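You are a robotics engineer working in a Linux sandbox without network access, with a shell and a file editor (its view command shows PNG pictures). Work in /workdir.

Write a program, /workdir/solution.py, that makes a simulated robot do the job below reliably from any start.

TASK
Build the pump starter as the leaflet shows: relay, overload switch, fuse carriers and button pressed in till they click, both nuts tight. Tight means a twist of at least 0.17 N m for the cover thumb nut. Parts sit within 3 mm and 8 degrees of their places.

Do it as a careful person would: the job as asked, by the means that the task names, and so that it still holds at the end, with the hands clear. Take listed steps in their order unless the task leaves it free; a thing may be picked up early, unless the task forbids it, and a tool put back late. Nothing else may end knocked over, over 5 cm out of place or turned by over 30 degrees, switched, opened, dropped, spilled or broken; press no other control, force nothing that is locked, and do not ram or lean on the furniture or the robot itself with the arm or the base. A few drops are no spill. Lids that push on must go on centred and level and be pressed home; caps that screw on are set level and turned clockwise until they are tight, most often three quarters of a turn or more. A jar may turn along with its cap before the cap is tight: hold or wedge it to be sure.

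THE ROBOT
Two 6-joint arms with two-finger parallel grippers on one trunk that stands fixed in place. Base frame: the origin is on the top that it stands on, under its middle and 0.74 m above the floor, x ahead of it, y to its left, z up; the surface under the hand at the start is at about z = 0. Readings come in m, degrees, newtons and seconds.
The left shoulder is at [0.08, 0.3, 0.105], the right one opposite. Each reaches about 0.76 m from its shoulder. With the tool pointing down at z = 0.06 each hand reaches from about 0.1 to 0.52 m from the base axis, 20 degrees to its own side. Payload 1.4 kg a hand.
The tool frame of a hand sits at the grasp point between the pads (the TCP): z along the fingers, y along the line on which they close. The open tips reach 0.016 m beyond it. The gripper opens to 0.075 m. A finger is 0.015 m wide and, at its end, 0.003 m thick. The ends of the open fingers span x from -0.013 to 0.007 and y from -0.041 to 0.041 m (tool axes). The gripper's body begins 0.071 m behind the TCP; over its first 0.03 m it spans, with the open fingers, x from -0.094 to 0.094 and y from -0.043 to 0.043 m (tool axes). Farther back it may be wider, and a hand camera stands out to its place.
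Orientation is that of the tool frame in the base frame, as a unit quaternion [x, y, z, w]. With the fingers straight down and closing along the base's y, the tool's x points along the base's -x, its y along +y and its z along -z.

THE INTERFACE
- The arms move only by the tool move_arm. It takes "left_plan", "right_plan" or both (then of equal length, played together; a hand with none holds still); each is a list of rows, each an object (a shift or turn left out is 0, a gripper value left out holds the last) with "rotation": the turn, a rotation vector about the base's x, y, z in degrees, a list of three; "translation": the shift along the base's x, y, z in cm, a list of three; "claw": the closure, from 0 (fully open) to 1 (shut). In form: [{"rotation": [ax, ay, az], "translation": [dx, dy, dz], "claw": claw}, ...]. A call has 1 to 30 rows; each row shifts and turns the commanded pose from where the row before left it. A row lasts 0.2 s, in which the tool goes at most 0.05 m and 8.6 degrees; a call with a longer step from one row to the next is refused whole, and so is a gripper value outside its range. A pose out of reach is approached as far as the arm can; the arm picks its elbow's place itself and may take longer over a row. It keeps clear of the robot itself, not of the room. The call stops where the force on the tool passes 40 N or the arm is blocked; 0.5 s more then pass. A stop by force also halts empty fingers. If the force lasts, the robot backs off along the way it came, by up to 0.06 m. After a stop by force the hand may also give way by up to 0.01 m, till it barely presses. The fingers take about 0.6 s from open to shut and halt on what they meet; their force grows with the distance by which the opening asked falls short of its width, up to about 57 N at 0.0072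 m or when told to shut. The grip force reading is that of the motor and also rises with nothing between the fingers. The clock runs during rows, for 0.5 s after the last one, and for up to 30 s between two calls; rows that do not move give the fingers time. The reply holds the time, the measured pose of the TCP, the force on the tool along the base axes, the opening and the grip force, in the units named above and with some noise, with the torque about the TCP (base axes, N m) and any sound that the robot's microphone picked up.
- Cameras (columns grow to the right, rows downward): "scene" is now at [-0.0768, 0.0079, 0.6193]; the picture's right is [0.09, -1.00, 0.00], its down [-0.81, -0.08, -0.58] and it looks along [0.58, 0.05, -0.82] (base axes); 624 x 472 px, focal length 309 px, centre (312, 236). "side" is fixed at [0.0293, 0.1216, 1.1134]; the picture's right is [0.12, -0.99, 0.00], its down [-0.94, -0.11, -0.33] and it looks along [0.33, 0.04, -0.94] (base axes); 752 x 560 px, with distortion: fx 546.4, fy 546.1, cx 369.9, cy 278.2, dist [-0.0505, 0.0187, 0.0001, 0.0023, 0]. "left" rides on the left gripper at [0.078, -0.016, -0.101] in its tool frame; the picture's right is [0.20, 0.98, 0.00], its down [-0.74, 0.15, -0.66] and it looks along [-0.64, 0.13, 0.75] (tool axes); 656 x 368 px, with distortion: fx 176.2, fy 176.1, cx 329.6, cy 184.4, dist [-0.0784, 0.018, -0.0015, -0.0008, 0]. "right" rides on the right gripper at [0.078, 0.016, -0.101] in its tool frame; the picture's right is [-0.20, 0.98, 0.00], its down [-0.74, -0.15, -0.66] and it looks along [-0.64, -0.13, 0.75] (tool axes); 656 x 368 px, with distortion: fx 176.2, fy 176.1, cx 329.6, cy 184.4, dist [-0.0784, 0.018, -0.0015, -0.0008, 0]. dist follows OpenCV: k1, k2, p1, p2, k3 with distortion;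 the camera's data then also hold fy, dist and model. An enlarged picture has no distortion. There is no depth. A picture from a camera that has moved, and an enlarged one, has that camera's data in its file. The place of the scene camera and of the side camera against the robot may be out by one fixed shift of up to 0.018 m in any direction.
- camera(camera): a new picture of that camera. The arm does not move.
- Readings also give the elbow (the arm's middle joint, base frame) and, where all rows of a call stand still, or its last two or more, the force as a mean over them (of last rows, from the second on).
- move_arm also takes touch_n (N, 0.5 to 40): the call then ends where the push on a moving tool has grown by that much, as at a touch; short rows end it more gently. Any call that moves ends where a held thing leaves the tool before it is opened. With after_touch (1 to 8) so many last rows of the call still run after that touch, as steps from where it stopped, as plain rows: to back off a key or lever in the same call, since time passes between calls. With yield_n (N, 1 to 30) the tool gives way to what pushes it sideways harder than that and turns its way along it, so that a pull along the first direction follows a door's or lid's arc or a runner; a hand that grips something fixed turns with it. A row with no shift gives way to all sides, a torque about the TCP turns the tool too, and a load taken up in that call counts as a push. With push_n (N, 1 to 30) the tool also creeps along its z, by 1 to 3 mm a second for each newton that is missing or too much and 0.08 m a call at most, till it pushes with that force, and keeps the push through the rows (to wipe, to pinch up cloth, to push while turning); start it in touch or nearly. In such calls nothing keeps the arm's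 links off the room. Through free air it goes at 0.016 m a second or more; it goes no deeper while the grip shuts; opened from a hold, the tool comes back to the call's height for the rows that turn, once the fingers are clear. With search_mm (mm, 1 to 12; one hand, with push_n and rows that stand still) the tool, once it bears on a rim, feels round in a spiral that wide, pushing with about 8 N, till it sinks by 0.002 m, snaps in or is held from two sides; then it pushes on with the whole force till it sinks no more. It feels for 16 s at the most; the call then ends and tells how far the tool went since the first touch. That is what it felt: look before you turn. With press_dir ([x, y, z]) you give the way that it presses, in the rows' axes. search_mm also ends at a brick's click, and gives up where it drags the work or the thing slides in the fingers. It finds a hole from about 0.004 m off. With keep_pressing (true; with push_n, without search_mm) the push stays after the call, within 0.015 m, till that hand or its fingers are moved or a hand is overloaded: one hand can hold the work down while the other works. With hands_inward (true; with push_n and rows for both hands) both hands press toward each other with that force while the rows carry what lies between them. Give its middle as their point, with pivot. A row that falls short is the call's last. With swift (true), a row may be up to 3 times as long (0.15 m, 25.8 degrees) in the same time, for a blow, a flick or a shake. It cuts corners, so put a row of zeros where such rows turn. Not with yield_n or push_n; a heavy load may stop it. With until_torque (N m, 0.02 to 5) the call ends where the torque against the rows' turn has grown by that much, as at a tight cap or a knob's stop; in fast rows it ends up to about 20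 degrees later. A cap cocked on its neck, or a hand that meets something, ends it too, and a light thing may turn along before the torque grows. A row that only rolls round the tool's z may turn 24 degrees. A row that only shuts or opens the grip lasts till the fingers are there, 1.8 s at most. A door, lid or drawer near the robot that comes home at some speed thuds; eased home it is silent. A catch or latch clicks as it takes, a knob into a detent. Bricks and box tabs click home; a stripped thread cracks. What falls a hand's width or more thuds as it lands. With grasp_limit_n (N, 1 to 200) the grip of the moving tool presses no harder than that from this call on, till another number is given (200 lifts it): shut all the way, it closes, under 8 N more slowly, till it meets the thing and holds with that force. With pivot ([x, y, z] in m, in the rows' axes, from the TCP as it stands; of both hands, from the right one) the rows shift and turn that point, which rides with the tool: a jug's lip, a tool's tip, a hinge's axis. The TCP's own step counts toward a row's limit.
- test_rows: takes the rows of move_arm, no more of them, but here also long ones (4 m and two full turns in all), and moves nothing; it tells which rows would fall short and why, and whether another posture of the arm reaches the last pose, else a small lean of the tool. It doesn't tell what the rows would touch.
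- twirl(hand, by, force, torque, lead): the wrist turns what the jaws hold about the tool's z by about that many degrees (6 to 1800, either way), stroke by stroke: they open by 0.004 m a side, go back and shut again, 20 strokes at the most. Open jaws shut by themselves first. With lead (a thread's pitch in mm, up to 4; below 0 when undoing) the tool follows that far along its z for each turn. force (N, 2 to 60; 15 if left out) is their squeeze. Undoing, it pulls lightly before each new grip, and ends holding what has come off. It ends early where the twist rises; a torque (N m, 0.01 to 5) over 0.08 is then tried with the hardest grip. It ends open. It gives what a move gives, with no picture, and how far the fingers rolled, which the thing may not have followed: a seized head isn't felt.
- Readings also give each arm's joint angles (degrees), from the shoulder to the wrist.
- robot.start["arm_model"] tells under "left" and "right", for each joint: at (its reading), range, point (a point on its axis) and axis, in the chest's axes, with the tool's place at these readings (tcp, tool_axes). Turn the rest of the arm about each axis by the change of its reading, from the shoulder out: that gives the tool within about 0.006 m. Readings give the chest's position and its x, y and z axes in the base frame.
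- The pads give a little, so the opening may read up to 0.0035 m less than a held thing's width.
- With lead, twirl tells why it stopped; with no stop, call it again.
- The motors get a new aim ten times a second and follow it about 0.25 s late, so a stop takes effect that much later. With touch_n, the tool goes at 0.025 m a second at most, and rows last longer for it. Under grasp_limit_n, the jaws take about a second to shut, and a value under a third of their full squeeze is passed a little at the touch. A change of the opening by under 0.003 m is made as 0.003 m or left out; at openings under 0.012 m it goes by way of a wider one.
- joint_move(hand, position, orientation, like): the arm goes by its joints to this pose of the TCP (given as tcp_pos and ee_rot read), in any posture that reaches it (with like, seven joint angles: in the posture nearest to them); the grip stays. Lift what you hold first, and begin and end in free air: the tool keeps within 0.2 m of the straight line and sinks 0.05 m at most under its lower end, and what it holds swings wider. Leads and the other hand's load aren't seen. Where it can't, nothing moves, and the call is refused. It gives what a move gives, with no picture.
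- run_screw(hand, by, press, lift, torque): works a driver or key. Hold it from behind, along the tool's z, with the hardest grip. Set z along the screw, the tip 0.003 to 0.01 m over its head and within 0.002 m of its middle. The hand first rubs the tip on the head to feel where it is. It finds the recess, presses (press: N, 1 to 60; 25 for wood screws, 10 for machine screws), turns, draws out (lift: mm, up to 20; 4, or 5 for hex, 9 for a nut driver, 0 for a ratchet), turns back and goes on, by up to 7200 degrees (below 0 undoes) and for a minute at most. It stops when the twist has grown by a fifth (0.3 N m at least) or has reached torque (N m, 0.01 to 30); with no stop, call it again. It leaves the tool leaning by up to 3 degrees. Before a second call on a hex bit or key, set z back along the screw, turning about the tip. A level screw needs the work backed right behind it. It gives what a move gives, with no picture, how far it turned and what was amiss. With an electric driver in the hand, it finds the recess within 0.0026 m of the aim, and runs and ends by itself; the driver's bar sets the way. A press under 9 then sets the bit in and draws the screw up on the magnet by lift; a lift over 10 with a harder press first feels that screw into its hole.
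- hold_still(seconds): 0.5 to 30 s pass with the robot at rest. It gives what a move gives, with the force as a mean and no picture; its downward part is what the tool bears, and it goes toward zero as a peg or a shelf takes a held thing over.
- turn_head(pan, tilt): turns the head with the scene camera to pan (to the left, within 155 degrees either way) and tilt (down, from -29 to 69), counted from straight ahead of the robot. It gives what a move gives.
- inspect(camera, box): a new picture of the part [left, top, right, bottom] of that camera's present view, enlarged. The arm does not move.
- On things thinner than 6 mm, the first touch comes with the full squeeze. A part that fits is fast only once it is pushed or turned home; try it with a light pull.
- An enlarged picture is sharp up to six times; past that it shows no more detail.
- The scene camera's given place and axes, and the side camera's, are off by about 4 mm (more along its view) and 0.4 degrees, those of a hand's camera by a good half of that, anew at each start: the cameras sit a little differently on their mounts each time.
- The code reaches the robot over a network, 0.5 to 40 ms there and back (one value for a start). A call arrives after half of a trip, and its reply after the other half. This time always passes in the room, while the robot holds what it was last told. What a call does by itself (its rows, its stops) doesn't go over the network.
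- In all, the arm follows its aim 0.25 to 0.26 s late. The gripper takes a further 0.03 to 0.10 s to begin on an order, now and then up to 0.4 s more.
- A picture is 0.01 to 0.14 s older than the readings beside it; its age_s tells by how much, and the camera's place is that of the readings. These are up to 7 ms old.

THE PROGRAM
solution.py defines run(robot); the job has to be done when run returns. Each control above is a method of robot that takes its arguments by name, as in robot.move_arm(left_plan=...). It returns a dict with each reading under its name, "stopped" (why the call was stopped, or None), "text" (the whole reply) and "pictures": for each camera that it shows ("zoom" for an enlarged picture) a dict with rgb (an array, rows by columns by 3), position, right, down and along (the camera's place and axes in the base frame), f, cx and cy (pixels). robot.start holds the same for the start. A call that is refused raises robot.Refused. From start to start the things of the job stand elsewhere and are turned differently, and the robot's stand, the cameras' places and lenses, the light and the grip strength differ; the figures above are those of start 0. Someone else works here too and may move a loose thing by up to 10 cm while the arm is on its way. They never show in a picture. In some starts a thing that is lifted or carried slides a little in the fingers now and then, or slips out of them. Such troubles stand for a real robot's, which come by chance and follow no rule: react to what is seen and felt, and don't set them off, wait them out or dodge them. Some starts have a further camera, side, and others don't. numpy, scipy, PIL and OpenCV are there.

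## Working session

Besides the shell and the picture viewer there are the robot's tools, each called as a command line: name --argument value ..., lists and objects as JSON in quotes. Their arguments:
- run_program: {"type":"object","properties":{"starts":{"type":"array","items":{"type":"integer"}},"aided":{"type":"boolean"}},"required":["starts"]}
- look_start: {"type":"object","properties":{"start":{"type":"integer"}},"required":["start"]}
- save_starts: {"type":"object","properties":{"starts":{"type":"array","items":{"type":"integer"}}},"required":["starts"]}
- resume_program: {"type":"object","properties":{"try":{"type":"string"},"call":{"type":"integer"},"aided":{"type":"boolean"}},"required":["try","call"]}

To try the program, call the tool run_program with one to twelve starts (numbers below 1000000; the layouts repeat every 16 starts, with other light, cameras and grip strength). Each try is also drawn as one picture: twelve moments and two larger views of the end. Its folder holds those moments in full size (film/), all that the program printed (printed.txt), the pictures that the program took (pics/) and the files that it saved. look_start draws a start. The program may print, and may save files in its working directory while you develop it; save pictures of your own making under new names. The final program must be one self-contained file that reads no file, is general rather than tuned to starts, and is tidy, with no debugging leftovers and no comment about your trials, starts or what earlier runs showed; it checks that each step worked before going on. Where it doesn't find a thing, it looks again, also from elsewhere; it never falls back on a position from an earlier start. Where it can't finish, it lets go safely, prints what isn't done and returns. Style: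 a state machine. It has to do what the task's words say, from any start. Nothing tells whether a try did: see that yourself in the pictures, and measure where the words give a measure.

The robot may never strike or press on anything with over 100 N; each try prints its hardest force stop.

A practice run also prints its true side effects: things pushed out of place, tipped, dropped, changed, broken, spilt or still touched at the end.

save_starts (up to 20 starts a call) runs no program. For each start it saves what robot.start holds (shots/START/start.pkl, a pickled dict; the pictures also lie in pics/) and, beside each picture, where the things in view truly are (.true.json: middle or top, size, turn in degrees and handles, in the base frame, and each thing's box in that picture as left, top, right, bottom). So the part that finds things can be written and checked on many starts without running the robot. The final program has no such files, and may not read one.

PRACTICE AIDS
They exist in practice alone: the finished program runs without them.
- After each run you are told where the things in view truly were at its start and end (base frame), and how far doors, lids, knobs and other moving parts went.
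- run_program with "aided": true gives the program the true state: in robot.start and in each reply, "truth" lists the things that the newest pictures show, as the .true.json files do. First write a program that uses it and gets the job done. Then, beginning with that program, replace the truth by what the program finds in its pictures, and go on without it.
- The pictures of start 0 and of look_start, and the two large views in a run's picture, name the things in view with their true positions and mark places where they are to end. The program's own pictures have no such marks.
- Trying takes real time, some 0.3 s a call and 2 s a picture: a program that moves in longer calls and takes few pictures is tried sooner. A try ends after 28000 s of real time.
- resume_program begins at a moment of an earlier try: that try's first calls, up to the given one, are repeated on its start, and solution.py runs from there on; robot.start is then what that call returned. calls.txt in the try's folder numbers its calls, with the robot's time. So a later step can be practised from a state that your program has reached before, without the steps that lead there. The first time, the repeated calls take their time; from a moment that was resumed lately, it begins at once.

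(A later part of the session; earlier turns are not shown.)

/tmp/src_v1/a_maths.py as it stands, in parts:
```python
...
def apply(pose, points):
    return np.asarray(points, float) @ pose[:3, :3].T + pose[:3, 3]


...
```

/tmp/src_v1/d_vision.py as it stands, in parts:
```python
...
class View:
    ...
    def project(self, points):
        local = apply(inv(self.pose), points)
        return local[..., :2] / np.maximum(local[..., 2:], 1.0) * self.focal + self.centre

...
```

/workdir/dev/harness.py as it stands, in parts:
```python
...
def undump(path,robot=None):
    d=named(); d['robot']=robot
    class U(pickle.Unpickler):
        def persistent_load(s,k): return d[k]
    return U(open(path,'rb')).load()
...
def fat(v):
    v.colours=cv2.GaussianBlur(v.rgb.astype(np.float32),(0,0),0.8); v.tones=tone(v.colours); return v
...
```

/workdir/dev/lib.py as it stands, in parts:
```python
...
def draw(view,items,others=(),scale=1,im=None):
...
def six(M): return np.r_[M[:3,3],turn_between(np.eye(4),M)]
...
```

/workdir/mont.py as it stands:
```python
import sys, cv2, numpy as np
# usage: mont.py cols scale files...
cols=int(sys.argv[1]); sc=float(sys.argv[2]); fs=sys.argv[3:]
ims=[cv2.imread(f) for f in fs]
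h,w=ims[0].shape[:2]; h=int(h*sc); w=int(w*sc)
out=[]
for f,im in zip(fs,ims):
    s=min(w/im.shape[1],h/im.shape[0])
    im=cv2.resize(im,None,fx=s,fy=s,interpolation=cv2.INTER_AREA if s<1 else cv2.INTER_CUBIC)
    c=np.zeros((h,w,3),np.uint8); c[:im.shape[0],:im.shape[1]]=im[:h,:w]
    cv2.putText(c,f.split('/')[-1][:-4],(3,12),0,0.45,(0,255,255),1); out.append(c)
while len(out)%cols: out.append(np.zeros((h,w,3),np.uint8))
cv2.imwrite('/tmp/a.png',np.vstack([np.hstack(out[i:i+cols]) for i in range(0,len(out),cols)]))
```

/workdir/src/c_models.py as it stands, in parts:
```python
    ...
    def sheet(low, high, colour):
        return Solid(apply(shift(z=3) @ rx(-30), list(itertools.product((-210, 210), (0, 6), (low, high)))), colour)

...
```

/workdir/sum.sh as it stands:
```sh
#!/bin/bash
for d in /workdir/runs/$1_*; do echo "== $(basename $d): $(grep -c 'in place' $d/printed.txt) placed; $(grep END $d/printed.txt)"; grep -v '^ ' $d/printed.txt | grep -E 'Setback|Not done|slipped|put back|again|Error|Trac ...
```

```bash
cd /workdir && cat ev.sh ctx.sh show.sh; ./sum.sh 031; grep -n '^\[' runs/031_start20/printed.txt | awk -F: '{print $1":"$2}' | cut -c1-130 | sed -n '55,200p' | grep -v TIGHTEN | head -130
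```

```text
#!/bin/bash
# ev.sh RUN : compact list of insertion events
W=400 ./show.sh $1 | awk '/^ #/{last=$0; if ($0 ~ /heard/) print "      " $0; next} /RETRY|SEAT|CLICK|RELEASE|THREAD/{match(last,/F \[[^]]*\]/); print $0, substr(last,RSTART,RLENGTH)} /Setback|Not done|in place|END|slipped|put back|again|Error/{print}' | cut -c1-${W:-150}
#!/bin/bash
# ctx.sh RUN 'text' before after [nth]
n=$(grep -n -- "$2" /workdir/runs/$1/printed.txt | sed -n "${5:-1}p" | cut -d: -f1)
W=${W:-170} /workdir/show.sh $1 | sed -n "$((n-$3)),$((n+$4))p" | sed 's/ T \[[^]]*\]//; s/stopped in//'
#!/bin/bash
# show.sh RUN [grep -v pattern]
cat /workdir/runs/$1*/printed.txt | sed 's/  */ /g; s/\[0 0 0\]//; s/grasp_limit_n/gl/; s/\([0-9]\.[0-9][0-9]\)[0-9]*/\1/g; s/[,'"'"']//g' | cut -c1-${W:-260}
== 031_start16: 4 placed; END 914s calls 278
     11 Setback: there is no way to bring the fuse carrier to its place
      1 Not done: fuse carrier, capacitor, grommet, grommet, cover, thumb nut, thumb nut, button.
== 031_start17: 12 placed; END 2030s calls 781
== 031_start19: 2 placed; END 703s calls 198
      1 Setback: the fingers missed the relay
     11 Setback: there is no way to bring the overload switch to its place
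      1 Not done: overload switch, fuse carrier, fuse carrier, capacitor, grommet, grommet, cover, thumb nut, thumb nut, button.
== 031_start20: 12 placed; END 2263s calls 883
      2 Setback: the fingers missed the fuse carrier
      1 Setback: there is no way to bring the grommet to its place
      4 Setback: the fingers missed the grommet
== 031_start21: 2 placed; END 555s calls 150
     11 Setback: there is no way to bring the overload switch to its place
      1 Not done: overload switch, fuse carrier, fuse carrier, capacitor, grommet, grommet, cover, thumb nut, thumb nut, button.
== 031_start22: 10 placed; END 2146s calls 864
      1 Setback: the fingers missed the terminal block
     10 The terminal block can't be made out in the fingers, and is put back.
      2 The fuse carrier isn't down in its seat, and is taken again.
     11 Setback: there is no way to bring the thumb nut to its place
      1 Not done: thumb nut, button.
== 031_start25: 2 placed; END 665s calls 182
     11 Setback: there is no way to bring the overload switch to its place
      1 Not done: overload switch, fuse carrier, fuse carrier, capacitor, grommet, grommet, cover, thumb nut, thumb nut, button.
== 031_start27: 3 placed; END 780s calls 219
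     11 Setback: there is no way to bring the fuse carrier to its place
      1 Not done: fuse carrier, fuse carrier, capacitor, grommet, grommet, cover, thumb nut, thumb nut, button.
247:[220] 767s AIM fuse carrier [ 1.16  0.18 14.89 -0.05 -0.49 -0.09]
250:[222] 771s INSERT fuse carrier 
255:[226] 780s CLICK fuse carrier [-0.19 -0.45  4.75 -0.5  -0.5  -0.1 ]
257:[227] 785s RELEASE fuse carrier [ 0.41  0.62  0.07 -0.59 -1.88 -0.17]
259:[228] 787s CHECK fuse carrier 
264:[231] 791s CHOOSE fuse carrier 
265:[231] 799s APPROACH fuse carrier left cost 39 final False tilt 127
272:[238] 819s GRIP fuse carrier 
281:[245] 828s RECOVER fuse carrier 
284:[248] 833s CHOOSE fuse carrier 
285:[248] 838s APPROACH fuse carrier left cost 39 final False tilt 90
289:[252] 849s GRIP fuse carrier 
298:[259] 856s RECOVER fuse carrier 
301:[262] 860s CHOOSE fuse carrier 
302:[262] 864s APPROACH fuse carrier left cost 39 final False tilt 90
306:[266] 873s GRIP fuse carrier 
312:[271] 880s CHOOSE fuse carrier 
313:[271] 886s SET_DOWN fuse carrier left cost 34 final False tilt 89
321:[279] 906s CHOOSE fuse carrier 
322:[279] 913s APPROACH fuse carrier left cost 24 final False tilt 53
327:[284] 936s GRIP fuse carrier 
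334:[290] 944s CHOOSE fuse carrier 
335:[290] 949s SET_DOWN fuse carrier left cost 20 final False tilt 53
344:[299] 980s CHOOSE fuse carrier 
345:[299] 980s APPROACH fuse carrier right cost 11 final True tilt 0
351:[305] 997s GRIP fuse carrier 
357:[310] 1004s CHOOSE fuse carrier 
358:[310] 1004s PRESENT fuse carrier right cost 8 final True tilt 0
364:[315] 1016s AIM fuse carrier [ 0.25  2.09 15.28 -0.06 -0.2   0.03]
367:[317] 1019s INSERT fuse carrier 
372:[321] 1028s CLICK fuse carrier [-0.35  0.18  5.46 -0.35 -0.06 -0.3 ]
374:[322] 1033s RELEASE fuse carrier [-0.98  0.27  1.12 -0.6   0.18 -0.21]
376:[323] 1033s CHECK fuse carrier 
381:[326] 1037s CHOOSE capacitor 
382:[326] 1038s APPROACH capacitor right cost 8 final True tilt 0
387:[330] 1044s GRIP capacitor 
394:[335] 1051s CHOOSE capacitor 
395:[335] 1051s PRESENT capacitor right cost 8 final True tilt 1
403:[341] 1067s AIM capacitor [-0.32  0.35 21.28 -0.09 -0.06  0.09]
407:[343] 1070s INSERT capacitor 
414:[349] 1081s SEAT capacitor [ 0.81  0.06  1.17  0.08  0.07 -0.05]
416:[350] 1083s RELEASE capacitor [ 0.48  0.09  0.97  0.09  0.06 -0.11]
419:[352] 1085s CHECK capacitor 
424:[355] 1089s CHOOSE grommet 
425:[355] 1098s APPROACH grommet left cost 33 final False tilt 143
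432:[362] 1121s GRIP grommet 
438:[367] 1128s CHOOSE grommet 
439:[367] 1132s SET_DOWN grommet left cost 30 final False tilt 143
447:[375] 1151s CHOOSE grommet 
448:[375] 1155s APPROACH grommet right cost 20 final False tilt 46
455:[382] 1181s GRIP grommet 
463:[389] 1189s CHOOSE grommet 
464:[389] 1190s SET_DOWN grommet right cost 17 final False tilt 46
472:[397] 1209s CHOOSE grommet 
473:[397] 1212s APPROACH grommet right cost 8 final True tilt 0
477:[401] 1227s GRIP grommet 
483:[406] 1234s CHOOSE grommet 
484:[406] 1234s PRESENT grommet right cost 8 final True tilt 1
493:[409] 1242s CHOOSE grommet 
494:[409] 1242s PRESENT grommet right cost 8 final True tilt 5
503:[412] 1249s CHOOSE grommet 
504:[412] 1249s PRESENT grommet right cost 8 final True tilt 2
515:[417] 1257s AIM grommet [-0.52  0.12 29.02  0.07  0.2   0.  ]
518:[419] 1260s HOOK grommet 
522:[422] 1272s SEAT grommet [ 0.51 -0.2   9.58 -0.23 -0.71  0.29]
525:[424] 1278s RELEASE grommet [ 0.33 -0.52  1.08 -0.53 -1.14  0.26]
528:[426] 1280s CHECK grommet 
533:[429] 1285s CHOOSE grommet 
535:[429] 1288s RECOVER grommet 
538:[433] 1295s CHOOSE grommet 
539:[433] 1295s APPROACH grommet right cost 12 final True tilt 12
543:[437] 1301s GRIP grommet 
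552:[444] 1308s RECOVER grommet 
555:[447] 1312s CHOOSE grommet 
556:[447] 1313s APPROACH grommet right cost 17 final True tilt 32
560:[451] 1320s GRIP grommet 
569:[458] 1328s RECOVER grommet 
572:[461] 1332s CHOOSE grommet 
573:[461] 1332s APPROACH grommet right cost 19 final True tilt 12
577:[465] 1337s GRIP grommet 
586:[472] 1344s RECOVER grommet 
589:[475] 1348s CHOOSE grommet 
590:[475] 1348s APPROACH grommet left cost 14 final True tilt 12
597:[482] 1369s GRIP grommet 
606:[489] 1375s RECOVER grommet 
609:[492] 1379s CHOOSE grommet 
610:[492] 1380s APPROACH grommet left cost 20 final False tilt 0
614:[496] 1389s GRIP grommet 
621:[502] 1396s CHOOSE grommet 
622:[502] 1398s SET_DOWN grommet left cost 16 final False tilt 1
630:[510] 1414s CHOOSE grommet 
631:[510] 1414s APPROACH grommet right cost 8 final True tilt 0
637:[516] 1430s GRIP grommet 
643:[521] 1436s CHOOSE grommet 
644:[521] 1436s PRESENT grommet right cost 8 final True tilt 1
650:[526] 1446s AIM grommet [-0.97  1.17 29.73  0.13  0.11 -0.2 ]
653:[528] 1449s HOOK grommet 
658:[532] 1461s SEAT grommet [-0.81  0.48 10.69  0.26  0.07  0.12]
660:[533] 1463s RELEASE grommet [-0.23 -0.19 -0.47  0.08 -0.16  0.11]
663:[535] 1465s CHECK grommet 
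668:[538] 1469s CHOOSE cover 
669:[538] 1469s APPROACH cover right cost 9 final True tilt 12
673:[542] 1480s GRIP cover 
679:[547] 1486s CHOOSE cover 
680:[547] 1486s PRESENT cover right cost 8 final True tilt 11
687:[553] 1498s AIM cover [ 0.54  0.78 23.86 -0.18 -0.07  0.21]
690:[555] 1501s INSERT cover 
696:[560] 1510s SEAT cover [-0.42 -0.22 11.17 -0.27 -0.15  0.26]
698:[561] 1514s RELEASE cover [-0.19 -0.32  0.72 -0.47 -0.28  0.29]
701:[563] 1516s CHECK cover 
707:[566] 1521s CHOOSE thumb nut 
708:[566] 1529s APPROACH thumb nut right cost 9 final True tilt 12
713:[570] 1542s GRIP thumb nut 
720:[575] 1549s CHOOSE thumb nut 
721:[575] 1550s PRESENT thumb nut right cost 8 final True tilt 9
729:[581] 1565s AIM thumb nut [ 1.01  0.41 20.76 -0.04 -0.33  0.09]
737:[583] 1568s INSERT thumb nut 
741:[586] 1575s THREAD thumb nut [-0.16  0.67 11.61 -0.02  0.02  0.09]
868:[697] 1841s CHECK thumb nut 
873:[700] 1844s CHOOSE thumb nut 
874:[700] 1846s APPROACH thumb nut right cost 8 final True tilt 0
878:[710] 1863s CHOOSE thumb nut 
879:[710] 1872s APPROACH thumb nut right cost 34 final False tilt 132
883:[716] 1885s CHOOSE thumb nut 
884:[716] 1886s APPROACH thumb nut right cost 8 final True tilt 0
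888:[720] 1893s GRIP thumb nut 
899:[725] 1900s CHOOSE thumb nut 
900:[725] 1900s PRESENT thumb nut right cost 8 final True tilt 4
911:[730] 1909s AIM thumb nut [-1.23  0.55 20.37  0.17  0.46 -0.05]
919:[732] 1912s INSERT thumb nut 
```

```bash
cd /workdir && W=175 ./show.sh 031_start20 | sed -n '729,760p;860,935p' | sed 's/ T \[[^]]*\]//; s/stopped in//'; ls runs/031_start20 runs/031_start20/film
```

```text
[581] 1565s AIM thumb nut [ 1.01 0.41 20.76 -0.04 -0.33 0.09]
 fit 0582_9_lid 0.90 [ 0.93 0.53 -0.18 -0.04 -0.05 0.24] 402
 fit 0583_0_thumb 0.70 [-0.04 -0.37 0.05 0.19 0.01 -0.03] 
 fit 0583_1_thumb 0.70 [-0.17 -0.37 -0.04 0.19 0.08 -0.02] 
 fit 0583_2_thumb 0.70 [ 0.87 -0.37 -0.07 0.18 -9.23 -0.01] 
 fit 0583_3_thumb 0.10 [ 4.78 0.51 -1.18 -0.37 -14.12 0.05] 
 fit 0583_4_thumb 0.71 [ 2.1 -0.37 -0.42 0.12 -20.28 0.06] 
 fit 0583_5_thumb 0.10 [ 1.47 0.53 -3.54 -0.16 -1.31 0.03] 
[583] 1568s INSERT thumb nut 
 #584 r n2 [-1.5 0.1 -0.4] -> t953 [312.8 10.8 124.2] F [2.2 1.9 0.7] g22.3/41 
 #585 r n1 [-0.5 -0.6 -0.8] -> t954 [312.4 10.8 124.2] F [1.6 0.8 0.4] g22.3/41 
 #586 r n9 [ 0.1 0.1 -10.1] -> t956 [311.4 10.9 116.2] F [-0.8 -0.5 1.0] g22.3/40 
[586] 1575s THREAD thumb nut [-0.16 0.67 11.61 -0.02 0.02 0.09]
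 #587 r n3 [ 1. -0.7 -5.6] -> t958 [312.2 10.1 116.1] F [1.6 1.8 4.7] g22.3/41 
 #588 r n1  [0.56] {gl: 200} -> t958 [312. 9.8 114.6] F [-0.18 -0.61 1.64] g32.2/0 
[588] 1578s TIGHTEN thumb nut [-0.23 0.48 6. ]
 #589 r n13 [ 8.8 3.5 -4.7] -> t962 [320.4 16.6 106.3] F [2.6 3.3 1.4] g32.2/0 
 fit 0590_6_lid 0.89 [-1.99 -1.5 -0.64 0.19 0.2 -0.14] 560
 fit 0591_7_thumb 0.06 [-1.95 0.83 0.45 0.07 0.03 -0. ] 
 #592 r n1 [ 1.6 -5.2 6.1] -> t963 [322.4 10. 106.8] F [1.6 2.4 -1.4] g32.2/0 
 #593 r n1 [-0.9 2.6 2.6] -> t963 [322. 11.9 110.1] F [6.9 5.9 2.9] g32.2/0 
 #594 r n1  [1.0] {gl: 45.0} -> t965 [322. 13.5 110.7] F [3.4 2.76 0.7] g5.3/59 
 #595 r n25 [-8.7 1.4 -6.2] {until_torque: 0.3} -> t972 [307.5 7.7 109.1] F [-1.3 -0.4 -1.1] g0.0/22  row 20 (right hand): the held thing left th
 #596 r n1  [0.56] {gl: 200} -> t973 [311.8 -4.2 109.5] F [2.54 0.34 1.39] g31.7/0 
[596] 1595s TIGHTEN thumb nut [-0.23 0.48 5.61]
 #597 r n20 [ 9.7 16.7 -0.3] -> t978 [317.4 24.4 109.5] F [-5.5 -6.0 -3.4] g32.0/0 
 fit 0598_8_lid 0.84 [0.3 2.1 0.31 0.18 0.16 0.02] 455
 fit 0599_9_thumb 0.06 [ 2.1 2.29 -0.2 -0.04 -0.09 -0. ] 
 #600 r n1 [ 2.8 -12.5 0.5] -> t979 [321.8 12.2 107.6] F [6.6 9.5 3.9] g32.0/0 
 #601 r n1 [-2.6 0.6 1.3] -> t979 [319.6 11.8 108. ] F [2.6 1.8 1.7] g32.0/0 
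 #602 r n1  [1.0] {gl: 45.0} -> t981 [319.8 13.3 108.4] F [2.7 3.1 0.66] g5.3/59 
 #603 r n30 [-6.8 -3.8 -3.5] {until_torque: 0.3} -> t991 [311.9 11.1 108.5] F [-0.2 1.0 -0.1] g5.3/60 
 #691 r n1 [ 1.3 -0.5 2.1] -> t1196 [322.5 10.9 104.1] F [5.3 6.6 2.4] g32.2/0 
 #692 r n1  [1.0] {gl: 45.0} -> t1198 [323.5 12.2 106.2] F [1.21 1.06 0.6] g5.3/59 
 #693 r n30 [-9.3 -2.8 -2. ] {until_torque: 0.3} -> t1206 [314.6 4.3 108.5] F [0.4 0.5 -0.2] g0.0/20  row 22 (right hand): the held thing left t
 #694 r n1  [0.56] {gl: 200} -> t1207 [315. 4.4 108.6] F [-1.64 -2.38 -1.29] g32.0/0 
[694] 1836s TIGHTEN thumb nut [-0.23 0.48 0.79]
 #695 r n11 [ 6.2 8.5 -3.9] -> t1210 [319.9 14.9 105.7] F [5.1 6.6 1.8] g32.0/0 
 fit 0696_8_lid 0.87 [ 0.21 0.3 -0.18 0.07 -0.13 -0.1 ] 562
 fit 0697_9_thumb 0.05 [-4.03 0.85 -1.95 -0.07 -0.09 -0. ] 
[697] 1841s CHECK thumb nut 
 #698 r n4 [ 0.4 -0.5 24.1] -> t1211 [319.2 13.1 127.8] F [-5.4 -5.9 -4.5] g32.0/0 
 fit 0699_0_lid 0.84 [-0.57 1. 0.22 0.07 0.19 -0.05] 490
 fit 0700_1_thumb 0.05 [ 0.4 -0.28 -2.83 0.02 -0. -0. ] 
The thumb nut is in place.
[700] 1844s CHOOSE thumb nut 
[700] 1846s APPROACH thumb nut right cost 8 final True tilt 0
 #701 r n1  [0.46] {gl: 200} -> t1214 [319.9 13.3 128. ] F [1.06 2.03 0.57] g40.0/0 
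 #702 r n26 [ 3. -216.9 -53.3] -> t1221 [ 322.8 -201.6 74.3] F [2.0 1.3 0.2] g40.0/0 
 fit 0704_2_thumb 0.53 [ 0.83 0.12 -0.19 -0.18 -1.1 -1.26] 
[710] 1863s CHOOSE thumb nut 
[710] 1872s APPROACH thumb nut right cost 34 final False tilt 132
 #711 r n1  [0.46] {gl: 200} -> t1233 [ 322.7 -201.9 74.3] F [1.52 0.79 0.22] g40.0/0 
 #712 r n8 [-11.6 -0.7 10.8] -> t1235 [ 311.3 -203.7 84.8] F [1.6 0.8 0.7] g40.0/0 
 fit 0714_3_thumb 0.39 [-3.32 -0.29 0.54 -0.15 0.16 2.28] 
[716] 1885s CHOOSE thumb nut 
[716] 1886s APPROACH thumb nut right cost 8 final True tilt 0
 #717 r n1  [0.46] {gl: 200} -> t1237 [ 311.3 -203.7 84.7] F [1.85 0.34 1.2] g40.0/0 
 #718 r n15 [17.1 -0.1 -5.6] -> t1240 [ 328.5 -204.5 79.1] F [-2.1 -0.1 0.4] g40.0/0 
 fit 0720_4_thumb 0.61 [-0.1 -0.57 -1.52 -0.84 0.28 -0.77] 
[720] 1893s GRIP thumb nut 
 #721 r n2 [ -3.8 2.4 -33.9] -> t1242 [ 326.9 -204.2 47.1] F [6.7 1.9 1.0] g40.0/0 
 #722 r n4 [ -1.6 0.5 -24.8] -> t1243 [ 325.3 -202.5 22.2] F [0.7 -0.8 1.4] g40.0/0 
 #723 r n1  [1.0] {gl: 45.0} -> t1244 [ 325.9 -203.1 21.2] F [0.89 -0.12 0.74] g22.3/41 
 #724 r n4 [ 0.7 -0.7 35.1] -> t1246 [ 324.6 -202.6 54. ] F [0.8 1.0 -1.7] g22.3/40 
 fit 0725_5_thumb 0.56 [-0.28 -1.39 -0.14 -3.79 0.24 -0.04] 
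 fit 0725_6_thumb 0.56 [-0.28 -1.38 -0.06 -3.97 0.26 -0.04] 
 fit 0725_7_thumb 0.56 [ -0.29 -1.6 -0.92 -12.97 0.3 -0.08] 
 fit 0725_8_thumb 0.56 [-0.27 0.58 -0.58 6.04 0.2 0.01] 
 fit 0725_9_thumb 0.40 [ -0.29 -2.82 -1.99 -20.7 0.03 0.01] 
 fit 0725_0_thumb 0.12 [ 0.2 0.07 -7.62 14.72 -0.23 0.02] 
[725] 1900s CHOOSE thumb nut 
[725] 1900s PRESENT thumb nut right cost 8 final True tilt 4
 #726 r n11 [-6.9 85.7 99.8] -> t1249 [ 317.9 -117.8 155.4] F [-1.9 -1.7 -1.4] g22.3/40 
 fit 0727_1_lid 0.86 [-1.21 0.09 1.46 0.06 0.2 0.12] 476
 fit 0728_2_thumb 0.49 [-0.21 -0.25 -0.56 0.31 -0.1 -0.01] 
 fit 0728_3_thumb 0.50 [-0.23 -0.95 -0.22 0.05 -0.09 0.01] 
 fit 0728_4_thumb 0.10 [ 0.09 0.27 -8.89 21.02 -0.03 0.18] 
 fit 0728_5_thumb 0.49 [-0.23 0.39 -0.54 9.73 -0.11 -0.01] 
 fit 0728_6_thumb 0.27 [ -0.12 -1.64 -1.18 -14.12 0.09 0.04] 
 fit 0728_7_thumb 0.10 [ 0.42 -0.62 -6.24 5.38 0.03 0. ] 
 #729 r n2 [ 0.3 -2. -25.2] -> t1250 [ 318.2 -118.6 132.5] F [5.1 2.4 3.6] g22.3/41 
 #730 r n1 [-1. 0.1 -5.3] -> t1251 [ 315.8 -118.5 123.9] F [2.3 0.3 1.2] g22.3/41 
[730] 1909s AIM thumb nut [-1.23 0.55 20.37 0.17 0.46 -0.05]
 fit 0731_8_lid 0.83 [-0.04 -1.01 0.15 -0.25 -0.01 -0.18] 431
 fit 0732_9_thumb 0.47 [-0.29 -0.49 -1.06 0.47 -0.08 -0. ] 
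 fit 0732_0_thumb 0.10 [ 0.56 -4.17 -3.54 -5.76 0.32 0.01] 
 fit 0732_1_thumb 0.09 [ 0.16 1.29 -7.59 19.97 -0.51 -0.02] 
 fit 0732_2_thumb 0.10 [ 0.41 -2.29 -5.54 3.02 0.13 0.02] 
 fit 0732_3_thumb 0.45 [ -0.26 -1.55 -1.19 -20.47 0.53 -0.14] 
 fit 0732_4_thumb 0.10 [ 0.4 -0.34 -6.43 5.56 -0.01 0.01] 
[732] 1912s INSERT thumb nut 
 #733 r n3 [ 2.7 -0.9 -0.9] -> t1253 [ 318. -119.4 123.8] F [0.6 0.3 -0.5] g22.3/40 
 #734 r n10 [ -0.5 1.9 -10.7] -> t1255 [ 318.6 -117.9 115.1] F [2.8 0.7 2.0] g22.3/41 
[734] 1918s THREAD thumb nut [ 0.8 -0.33 11.16 -0.06 -0.12 0.11]
 #735 r n4 [ 0.3 -0.9 -6.3] -> t1257 [ 318.1 -119. 108.8] F [0.7 0.4 1.2] g22.3/41 
 #736 r n1  [0.56] {gl: 200} -> t1258 [ 317.8 -118.7 108.5] F [-1.58 -1.0 -0.47] g32.4/0 
[736] 1921s TIGHTEN thumb nut [-0.2 -0.23 6. ]
 #737 r n13 [-4.3 -3.3 -1.6] -> t1261 [ 315.3 -122. 104.3] F [6.7 6.0 2.0] g32.4/0 
 fit 0738_5_lid 0.74 [-0.64 -0.09 0.76 0.46 0.11 -0.24] 390
 fit 0739_6_thumb 0.38 [ 0.76 1.95 -1.48 -0.03 -0.83 0. ] 
 #740 r n1 [-0.1 -0.6 3.8] -> t1262 [ 314.7 -122.5 107.5] F [-5.5 -3.6 -3.8] g32.4/0 
 #741 r n1  [1.0] {gl: 45.0} -> t1263 [ 313.9 -121.9 107.5] F [-1.47 -0.49 0.02] g22.3/41 
 #742 r n18 [ 6.3 3. -0.3] {until_torque: 0.3} -> t1267 [ 319.3 -118.1 112.4] F [0.1 -1.3 1.7] g22.3/41 
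 #743 r n1  [0.56] {gl: 200} -> t1268 [ 319.1 -118.6 110.8] F [0.61 -0.04 1.78] g32.2/0 
[743] 1936s TIGHTEN thumb nut [-0.2 -0.23 5.64]
 #744 r n18 [-5. -4.6 -4.6] -> t1272 [ 318.2 -122.8 103.9] F [6.7 6.4 3.5] g32.4/0 
 #745 r n1 [-3.2 0.6 3.7] -> t1273 [ 312.8 -122.7 105. ] F [-0.7 -1.6 -0.8] g32.2/0 
runs/031_start20:
calls.txt
film
film.png
fits
pics
printed.txt
solution.py
st

runs/031_start20/film:
00_0s.png
01_28s.png
02_69s.png
03_140s.png
04_228s.png
05_322s.png
06_524s.png
07_687s.png
08_857s.png
09_1060s.png
10_1243s.png
11_1517s.png
```

```bash
cd /workdir/runs/031_start20/fits && python /workdir/mont.py 3 0.55 0570*thumb*.jpg 0583_0*.jpg 0583_4*.jpg 0590_6*.jpg 0591_7*.jpg 0732_9*.jpg 0739_6*.jpg 0720_4*.jpg 0704_2*.jpg
```

```text
(no output)
```

View /tmp/a.png

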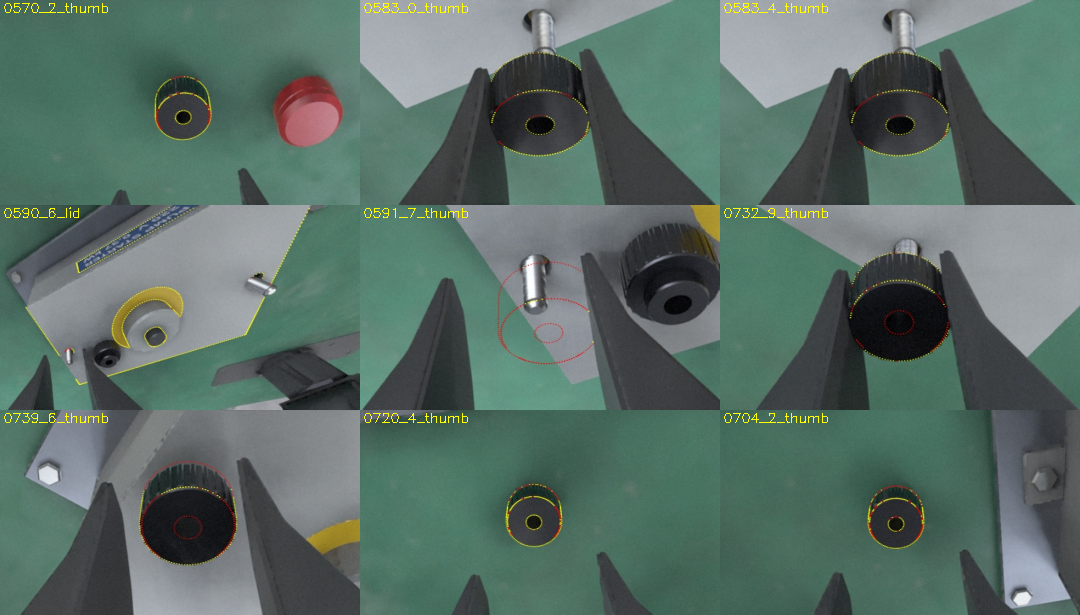

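```bash
cd /workdir/dev && export OMP_NUM_THREADS=1 OPENBLAS_NUM_THREADS=1 && cat t4.py t7.py; cat > t12.py <<'P'
from harness import *
ims=[]
for f in sys.argv[1:]:
    d=undump(glob.glob('/workdir/runs/%s*.pkl'%f)[0]); v=fat(d['view']); H=[p for k,p in d['things'] if k is HOUSING][0]
    im=draw(v,[(d['kind'].outline,d['pose'])],d['others'])
    for s in STUDS:
        for z in (80.3,STUD_TOP):
            u=v.project(apply(H,[(s,0,z)]))[0]; cv2.drawMarker(im,tuple(int(x) for x in u),(255,0,255),cv2.MARKER_CROSS,14,1)
    u=v.project(apply(d['pose'],[(0,0,-8.5)]))[0]; cv2.drawMarker(im,tuple(int(x) for x in u),(255,255,0),cv2.MARKER_CROSS,14,1)
    print(six(inv(H)@d['pose']), six(inv(H)@v.pose)[:3]); ims.append(im)
sheet(ims,2,sc=.8)
P
python t12.py 031_start20/fits/0583_0 031_start20/fits/0582_9 031_start20/fits/0732_9 031_start20/fits/0731_8
```

```text
from harness import *
ims=[]
for pat in sys.argv[2:]:
    d=undump(sorted(glob.glob('/workdir/runs/%s/fits/%s*.pkl'%(sys.argv[1],pat)))[0]); v=fat(d['view'])
    side,tool,gap,held,grip=min(d['arms'],key=lambda a:norm(a[1][:3,3]-v.pose[:3,3]))
    ims.append(draw(v,fingers_at(tool,gap)+[(d['kind'].outline,d['pose'])]))
sheet(ims,2,sc=0.7)
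from harness import *
def pic(run,name):
    f='/workdir/runs/%s/pics/%s'%(run,name); J=json.load(open(f+'.json')); J['rgb']=cv2.imread(f+'.png')[...,::-1]; return J
if __name__=='__main__':
  job,_=undump(sorted(glob.glob('/workdir/runs/030_start5/st/0300*.pkl'))[-1]); b=job.bench; part=[p for p in b.loose() if p.kind is FUSE][0]
  for a in b.arms: a.joints=PARKED; a.tool=a.links(PARKED)[-1]
  ims=[]
  for raw,zoom in (('340_scene','341_zoom'),('346_scene','347_zoom')):
    v=View(pic('030_start5',raw)); v.pose=b.head.correction@v.given; z=View(pic('030_start5',zoom),b.head.mat); z.pose=b.head.correction@z.given
    print('mat',v.mat,b.head.mat); S=spots(v,hue_picture(v,b.scene()),FUSE); print(S,six(part.pose)[:3])
    o=z.among(b.scene(part)); m,p=recognise(z,FUSE,S[0],o,FUSE.rests[1:2]); print(m,six(p),agreement(z,FUSE,p,o))
    ims.append(draw(z,[(FUSE.body,p)],o)); h=hues(z.tones,z.mat); ims.append(cv2.applyColorMap((h*40).astype(np.uint8),cv2.COLORMAP_JET))
  sheet(ims,4,sc=0.42)
[-67.36   0.95 109.13   0.14  -0.15 164.85] [ 23.28 -39.97 208.07]
[  -0.93   -0.53   60.12   -0.08    0.06 -179.76] [ 22.66 -40.55 208.  ]
[ 67.51  -1.96 107.21   0.15   1.31 135.16] [  5.04 -41.68 226.03]
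[  0.04   1.01  60.45   0.02  -0.39 179.82] [  4.98 -41.41 226.05]
```

View /tmp/a.png

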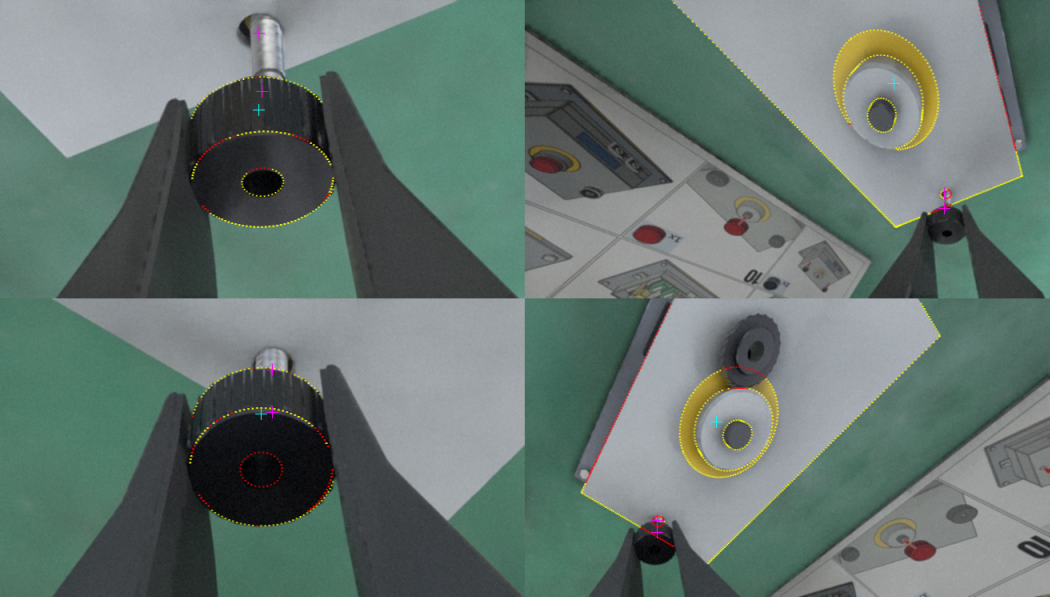

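```bash
cd /workdir && W=175 ./show.sh 031_start22 | sed 's/ T \[[^]]*\]//; s/stopped in//' | awk '/CHOOSE terminal/{f=1} f{print; n++} n>62{exit}'
```

```text
[51] 197s CHOOSE terminal block 
[51] 197s APPROACH terminal block left cost 9 final True tilt 0
 #52 l n1  [0.57] {gl: 200} -> t99 [-142.1 499.5 182.5] F [1.18 -0.85 -1.26] g32.0/0 
 #53 r n30 [ 0.6 -776.3 -38. ] -> t106 [ 199.7 -622.1 174.4] F [0.0 0.7 -0.5] g74.9/0 
 #54 r n15 [-341.1 123.6 12. ] -> t109 [-142.3 -500.9 184.4] F [0.4 -1.0 -0.9] g74.9/0 
 #55 l n25 [ 547.5 -74.1 -102.4] -> t115 [406. 425.8 83.5] F [3.2 1.3 1.2] g32.0/0 
 fit 0057_3_termi 0.92 [-0.16 -0.41 -0.43 -0.85 0.17 -0.29] 
[57] 221s GRIP terminal block 
 #58 l n2 [ -3.8 0.7 -34.3] -> t116 [403.1 426.5 50. ] F [1.7 0.5 3.9] g32.0/0 
 #59 l n4 [ -0.5 0.5 -24.8] -> t117 [402.6 426.2 24.4] F [0.7 0.8 1.5] g32.0/0 
 #60 l n1  [1.0] {gl: 45.0} -> t119 [401.3 425.9 22.1] F [-0.78 -0.26 -0.02] g0.0/14 
Setback: the fingers missed the terminal block
[60] 224s RECOVER terminal block 
 #61 l n1  [0.72] {gl: 200} -> t120 [401.6 425.8 22. ] F [1.57 0.16 0.33] g20.9/0 
 #62 l n7 [ 0.7 -3.3 58.6] -> t122 [401.4 424.3 76.7] F [-8.0 -2.6 -3.5] g20.9/0 
[64] 236s CHOOSE terminal block 
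[64] 242s APPROACH terminal block left cost 35 final False tilt 132
 #65 l n1  [0.57] {gl: 200} -> t133 [402.4 423.8 78.2] F [3.23 1.01 0.03] g32.0/0 
 #66 l n10 [48.2 -2.9 -7.6] -> t135 [451.2 419.3 75.4] F [5.5 4.6 1.2] g32.0/0 
 fit 0068_4_termi 0.86 [-3.25 0.77 1.87 0.26 -0.13 0.89] 
[68] 260s GRIP terminal block 
 #69 l n2 [ 4.9 -6.4 -34.2] -> t137 [455.9 415.5 41. ] F [-4.2 -3.2 1.3] g32.0/0 
 #70 l n4 [ -2.1 6.2 -24.4] -> t138 [454. 419.7 16.4] F [0.2 -0.6 0.9] g32.0/0 
 #71 l n1  [1.0] {gl: 45.0} -> t139 [454.4 419.9 15.2] F [-0.14 0.03 1.08] g15.1/40 
 #72 l n5 [ 1.4 -3.8 35.7] -> t141 [453.6 417.1 44.9] F [-3.6 -2.7 -1.9] g15.1/40 
 fit 0073_5_termi 0.84 [ 0.35 0.29 -0.37 0.29 2.39 -0.75] 
[73] 275s CHOOSE terminal block 
[73] 280s SET_DOWN terminal block left cost 31 final False tilt 129
 #74 l n23 [-324.6 108.2 51.5] -> t152 [133.5 525. 100.9] F [1.7 0.1 0.6] g15.1/40 
 fit 0076_6_termi 0.89 [-1.63 0.33 2.57 -0.07 0.95 -0.68] 
[76] 311s CHOOSE terminal block 
[76] 317s SET_DOWN terminal block left cost 31 final False tilt 128
 #77 l n2 [ 0.2 0.7 -2.5] -> t159 [133. 524.5 98.5] F [0.0 -0.5 0.2] g15.1/39 
 fit 0079_7_termi 0.90 [ 0.15 0.34 0.04 0.11 0.1 -0.78] 
 #80 l n6 [ 0.3 1.5 -51.3] -> t161 [132.2 526.7 48.1] F [0.5 0.2 1.5] g15.1/39 
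 #81 l n5  {push_n: 2} -> t162 [132. 527.4 46.1] F [0.9 -0.4 3.54] g15.1/40 
 #82 l n1  [0.58] {gl: 200} -> t163 [131.3 526.9 44.6] F [1.16 0.13 1.39] g31.0/0 
 #83 l n4 [ 2.9 -1. 34.3] -> t164 [132.2 525.5 74.6] F [-0.4 0.6 -1.6] g31.0/0 
 fit 0084_8_termi 0.88 [ 2.19 -2.01 0.29 -0.41 0.59 1.09] 
[84] 346s CHOOSE terminal block 
[84] 349s APPROACH terminal block left cost 21 final False tilt 53
 #85 l n1  [0.57] {gl: 200} -> t168 [132.3 525.5 74.6] F [0.1 0.15 -1.01] g31.0/0 
 #86 l n27 [-9.1 7.3 22.9] -> t174 [124.1 532.4 98.8] F [0.8 -1.8 -1.1] g31.0/0 
 fit 0088_9_termi 0.89 [ 2.78 -0.1 -0. 0.68 -0.45 0.42] 
[88] 368s GRIP terminal block 
 #89 l n2 [ 1.2 -0.8 -30.7] -> t175 [125.9 533.3 69.4] F [0.2 -0.5 1.0] g31.0/0 
 #90 l n4 [ -2. -1.2 -24.3] -> t176 [124.9 531.6 45.4] F [-0.3 0.7 1.5] g31.0/0 
 #91 l n1  [1.0] {gl: 45.0} -> t178 [125.1 531.7 44.3] F [0.19 0.02 0.53] g15.1/39 
 #92 l n4 [ 3. 0.1 34.8] -> t179 [126.8 530.9 76.5] F [-1.0 2.1 -2.5] g15.1/40 
 fit 0093_0_termi 0.93 [ 0.78 0.02 -0.69 -0.03 -0.61 -0.11] 
[93] 380s CHOOSE terminal block 
[93] 382s SET_DOWN terminal block left cost 17 final False tilt 53
 #94 l n17 [ 1. -11.6 -4.2] -> t186 [128.3 519.2 74.7] F [1.4 1.4 -0.7] g15.1/40 
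 fit 0096_1_termi 0.89 [-0.21 0.01 -0.03 -0.35 -0.06 -0.05] 
 #97 l n6 [ -3.4 1.7 -52.6] -> t188 [125.7 520.1 22.5] F [3.8 -0.1 0.9] g15.1/40 
 #98 l n5  {push_n: 2} -> t189 [125.8 521. 21.9] F [1.67 -1.53 4.29] g15.1/39 
 #99 l n1  [0.58] {gl: 200} -> t190 [125.6 520.5 20.2] F [-0.96 -0.26 1.77] g31.0/0 
 #100 l n4 [ 1.7 0.3 34.7] -> t192 [125.9 520.4 51.5] F [-0.2 1.0 -5.3] g31.0/0 
 fit 0101_2_termi 0.57 [ 0.97 0.04 0.07 0.12 0.05 -0.51] 
[101] 416s CHOOSE terminal block 
[101] 416s APPROACH terminal block left cost 9 final True tilt 0
 #102 l n1  [0.57] {gl: 200} -> t192 [125.7 520.4 51.3] F [0.57 -0.23 -1.5] g31.0/0 
 #103 l n8 [ 1.7 3.1 30.6] -> t195 [128. 524.3 83.2] F [0.4 -7.8 -4.6] g31.0/0 
```

```bash
cd /workdir/runs/031_start22/fits && ls | grep -E '^0(0[5-9]|1[0-9])' | grep termi | grep jpg | tr '\n' ' ' | cut -c1-1500; grep -n "can't be made\|in place\|again" ../printed.txt | head -20; python /workdir/mont.py 4 0.42 0057_3*.jpg 0068_4*.jpg 0073_5*.jpg 0084_8*.jpg 0093_0*.jpg 0101_2*.jpg $(ls 011*termi.jpg | head -2)
```

```text
0057_3_termi.jpg 0068_4_termi.jpg 0073_5_termi.jpg 0076_6_termi.jpg 0079_7_termi.jpg 0084_8_termi.jpg 0088_9_termi.jpg 0093_0_termi.jpg 0096_1_termi.jpg 0101_2_termi.jpg 0105_3_termi.jpg 0110_4_termi.jpg 0110_5_termi.jpg 0110_6_termi.jpg 0110_7_termi.jpg 0110_8_termi.jpg 0110_9_termi.jpg 0115_0_termi.jpg 0119_1_termi.jpg 0125_2_termi.jpg 0125_3_termi.jpg 0125_4_termi.jpg 0125_5_termi.jpg 0125_6_termi.jpg 0125_7_termi.jpg 0130_8_termi.jpg 0134_9_termi.jpg 0139_0_termi.jpg 0139_1_termi.jpg 0139_2_termi.jpg 0139_3_termi.jpg 0139_4_termi.jpg 0139_5_termi.jpg 0144_6_termi.jpg 0148_7_termi.jpg 0153_0_termi.jpg 0153_1_termi.jpg 0153_2_termi.jpg 0153_3_termi.jpg 0153_8_termi.jpg 0153_9_termi.jpg 0158_4_termi.jpg 0162_5_termi.jpg 0167_0_termi.jpg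 0167_1_termi.jpg 0167_6_termi.jpg 0167_7_termi.jpg 0167_8_termi.jpg 0167_9_termi.jpg 0172_2_termi.jpg 0176_3_termi.jpg 0181_4_termi.jpg 0181_5_termi.jpg 0181_6_termi.jpg 0181_7_termi.jpg 0181_8_termi.jpg 0181_9_termi.jpg 0186_0_termi.jpg 0190_1_termi.jpg 0195_2_termi.jpg 0195_3_termi.jpg 0195_4_termi.jpg 0195_5_termi.jpg 0195_6_termi.jpg 0195_7_termi.jpg 
107:The terminal block can't be made out in the fingers, and is put back.
130:The terminal block can't be made out in the fingers, and is put back.
152:The terminal block can't be made out in the fingers, and is put back.
174:The terminal block can't be made out in the fingers, and is put back.
196:The terminal block can't be made out in the fingers, and is put back.
218:The terminal block can't be made out in the fingers, and is put back.
240:The terminal block can't be made out in the fingers, and is put back.
262:The terminal block can't be made out in the fingers, and is put back.
284:The terminal block can't be made out in the fingers, and is put back.
306:The terminal block can't be made out in the fingers, and is put back.
391:The terminal block is in place.
467:The relay is in place.
523:The overload switch is in place.
598:The fuse carrier is in place.
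678:The fuse carrier isn't down in its seat, and is taken again.
693:The fuse carrier isn't down in its seat, and is taken again.
721:The fuse carrier is in place.
768:The capacitor is in place.
808:The grommet is in place.
866:The grommet is in place.
```

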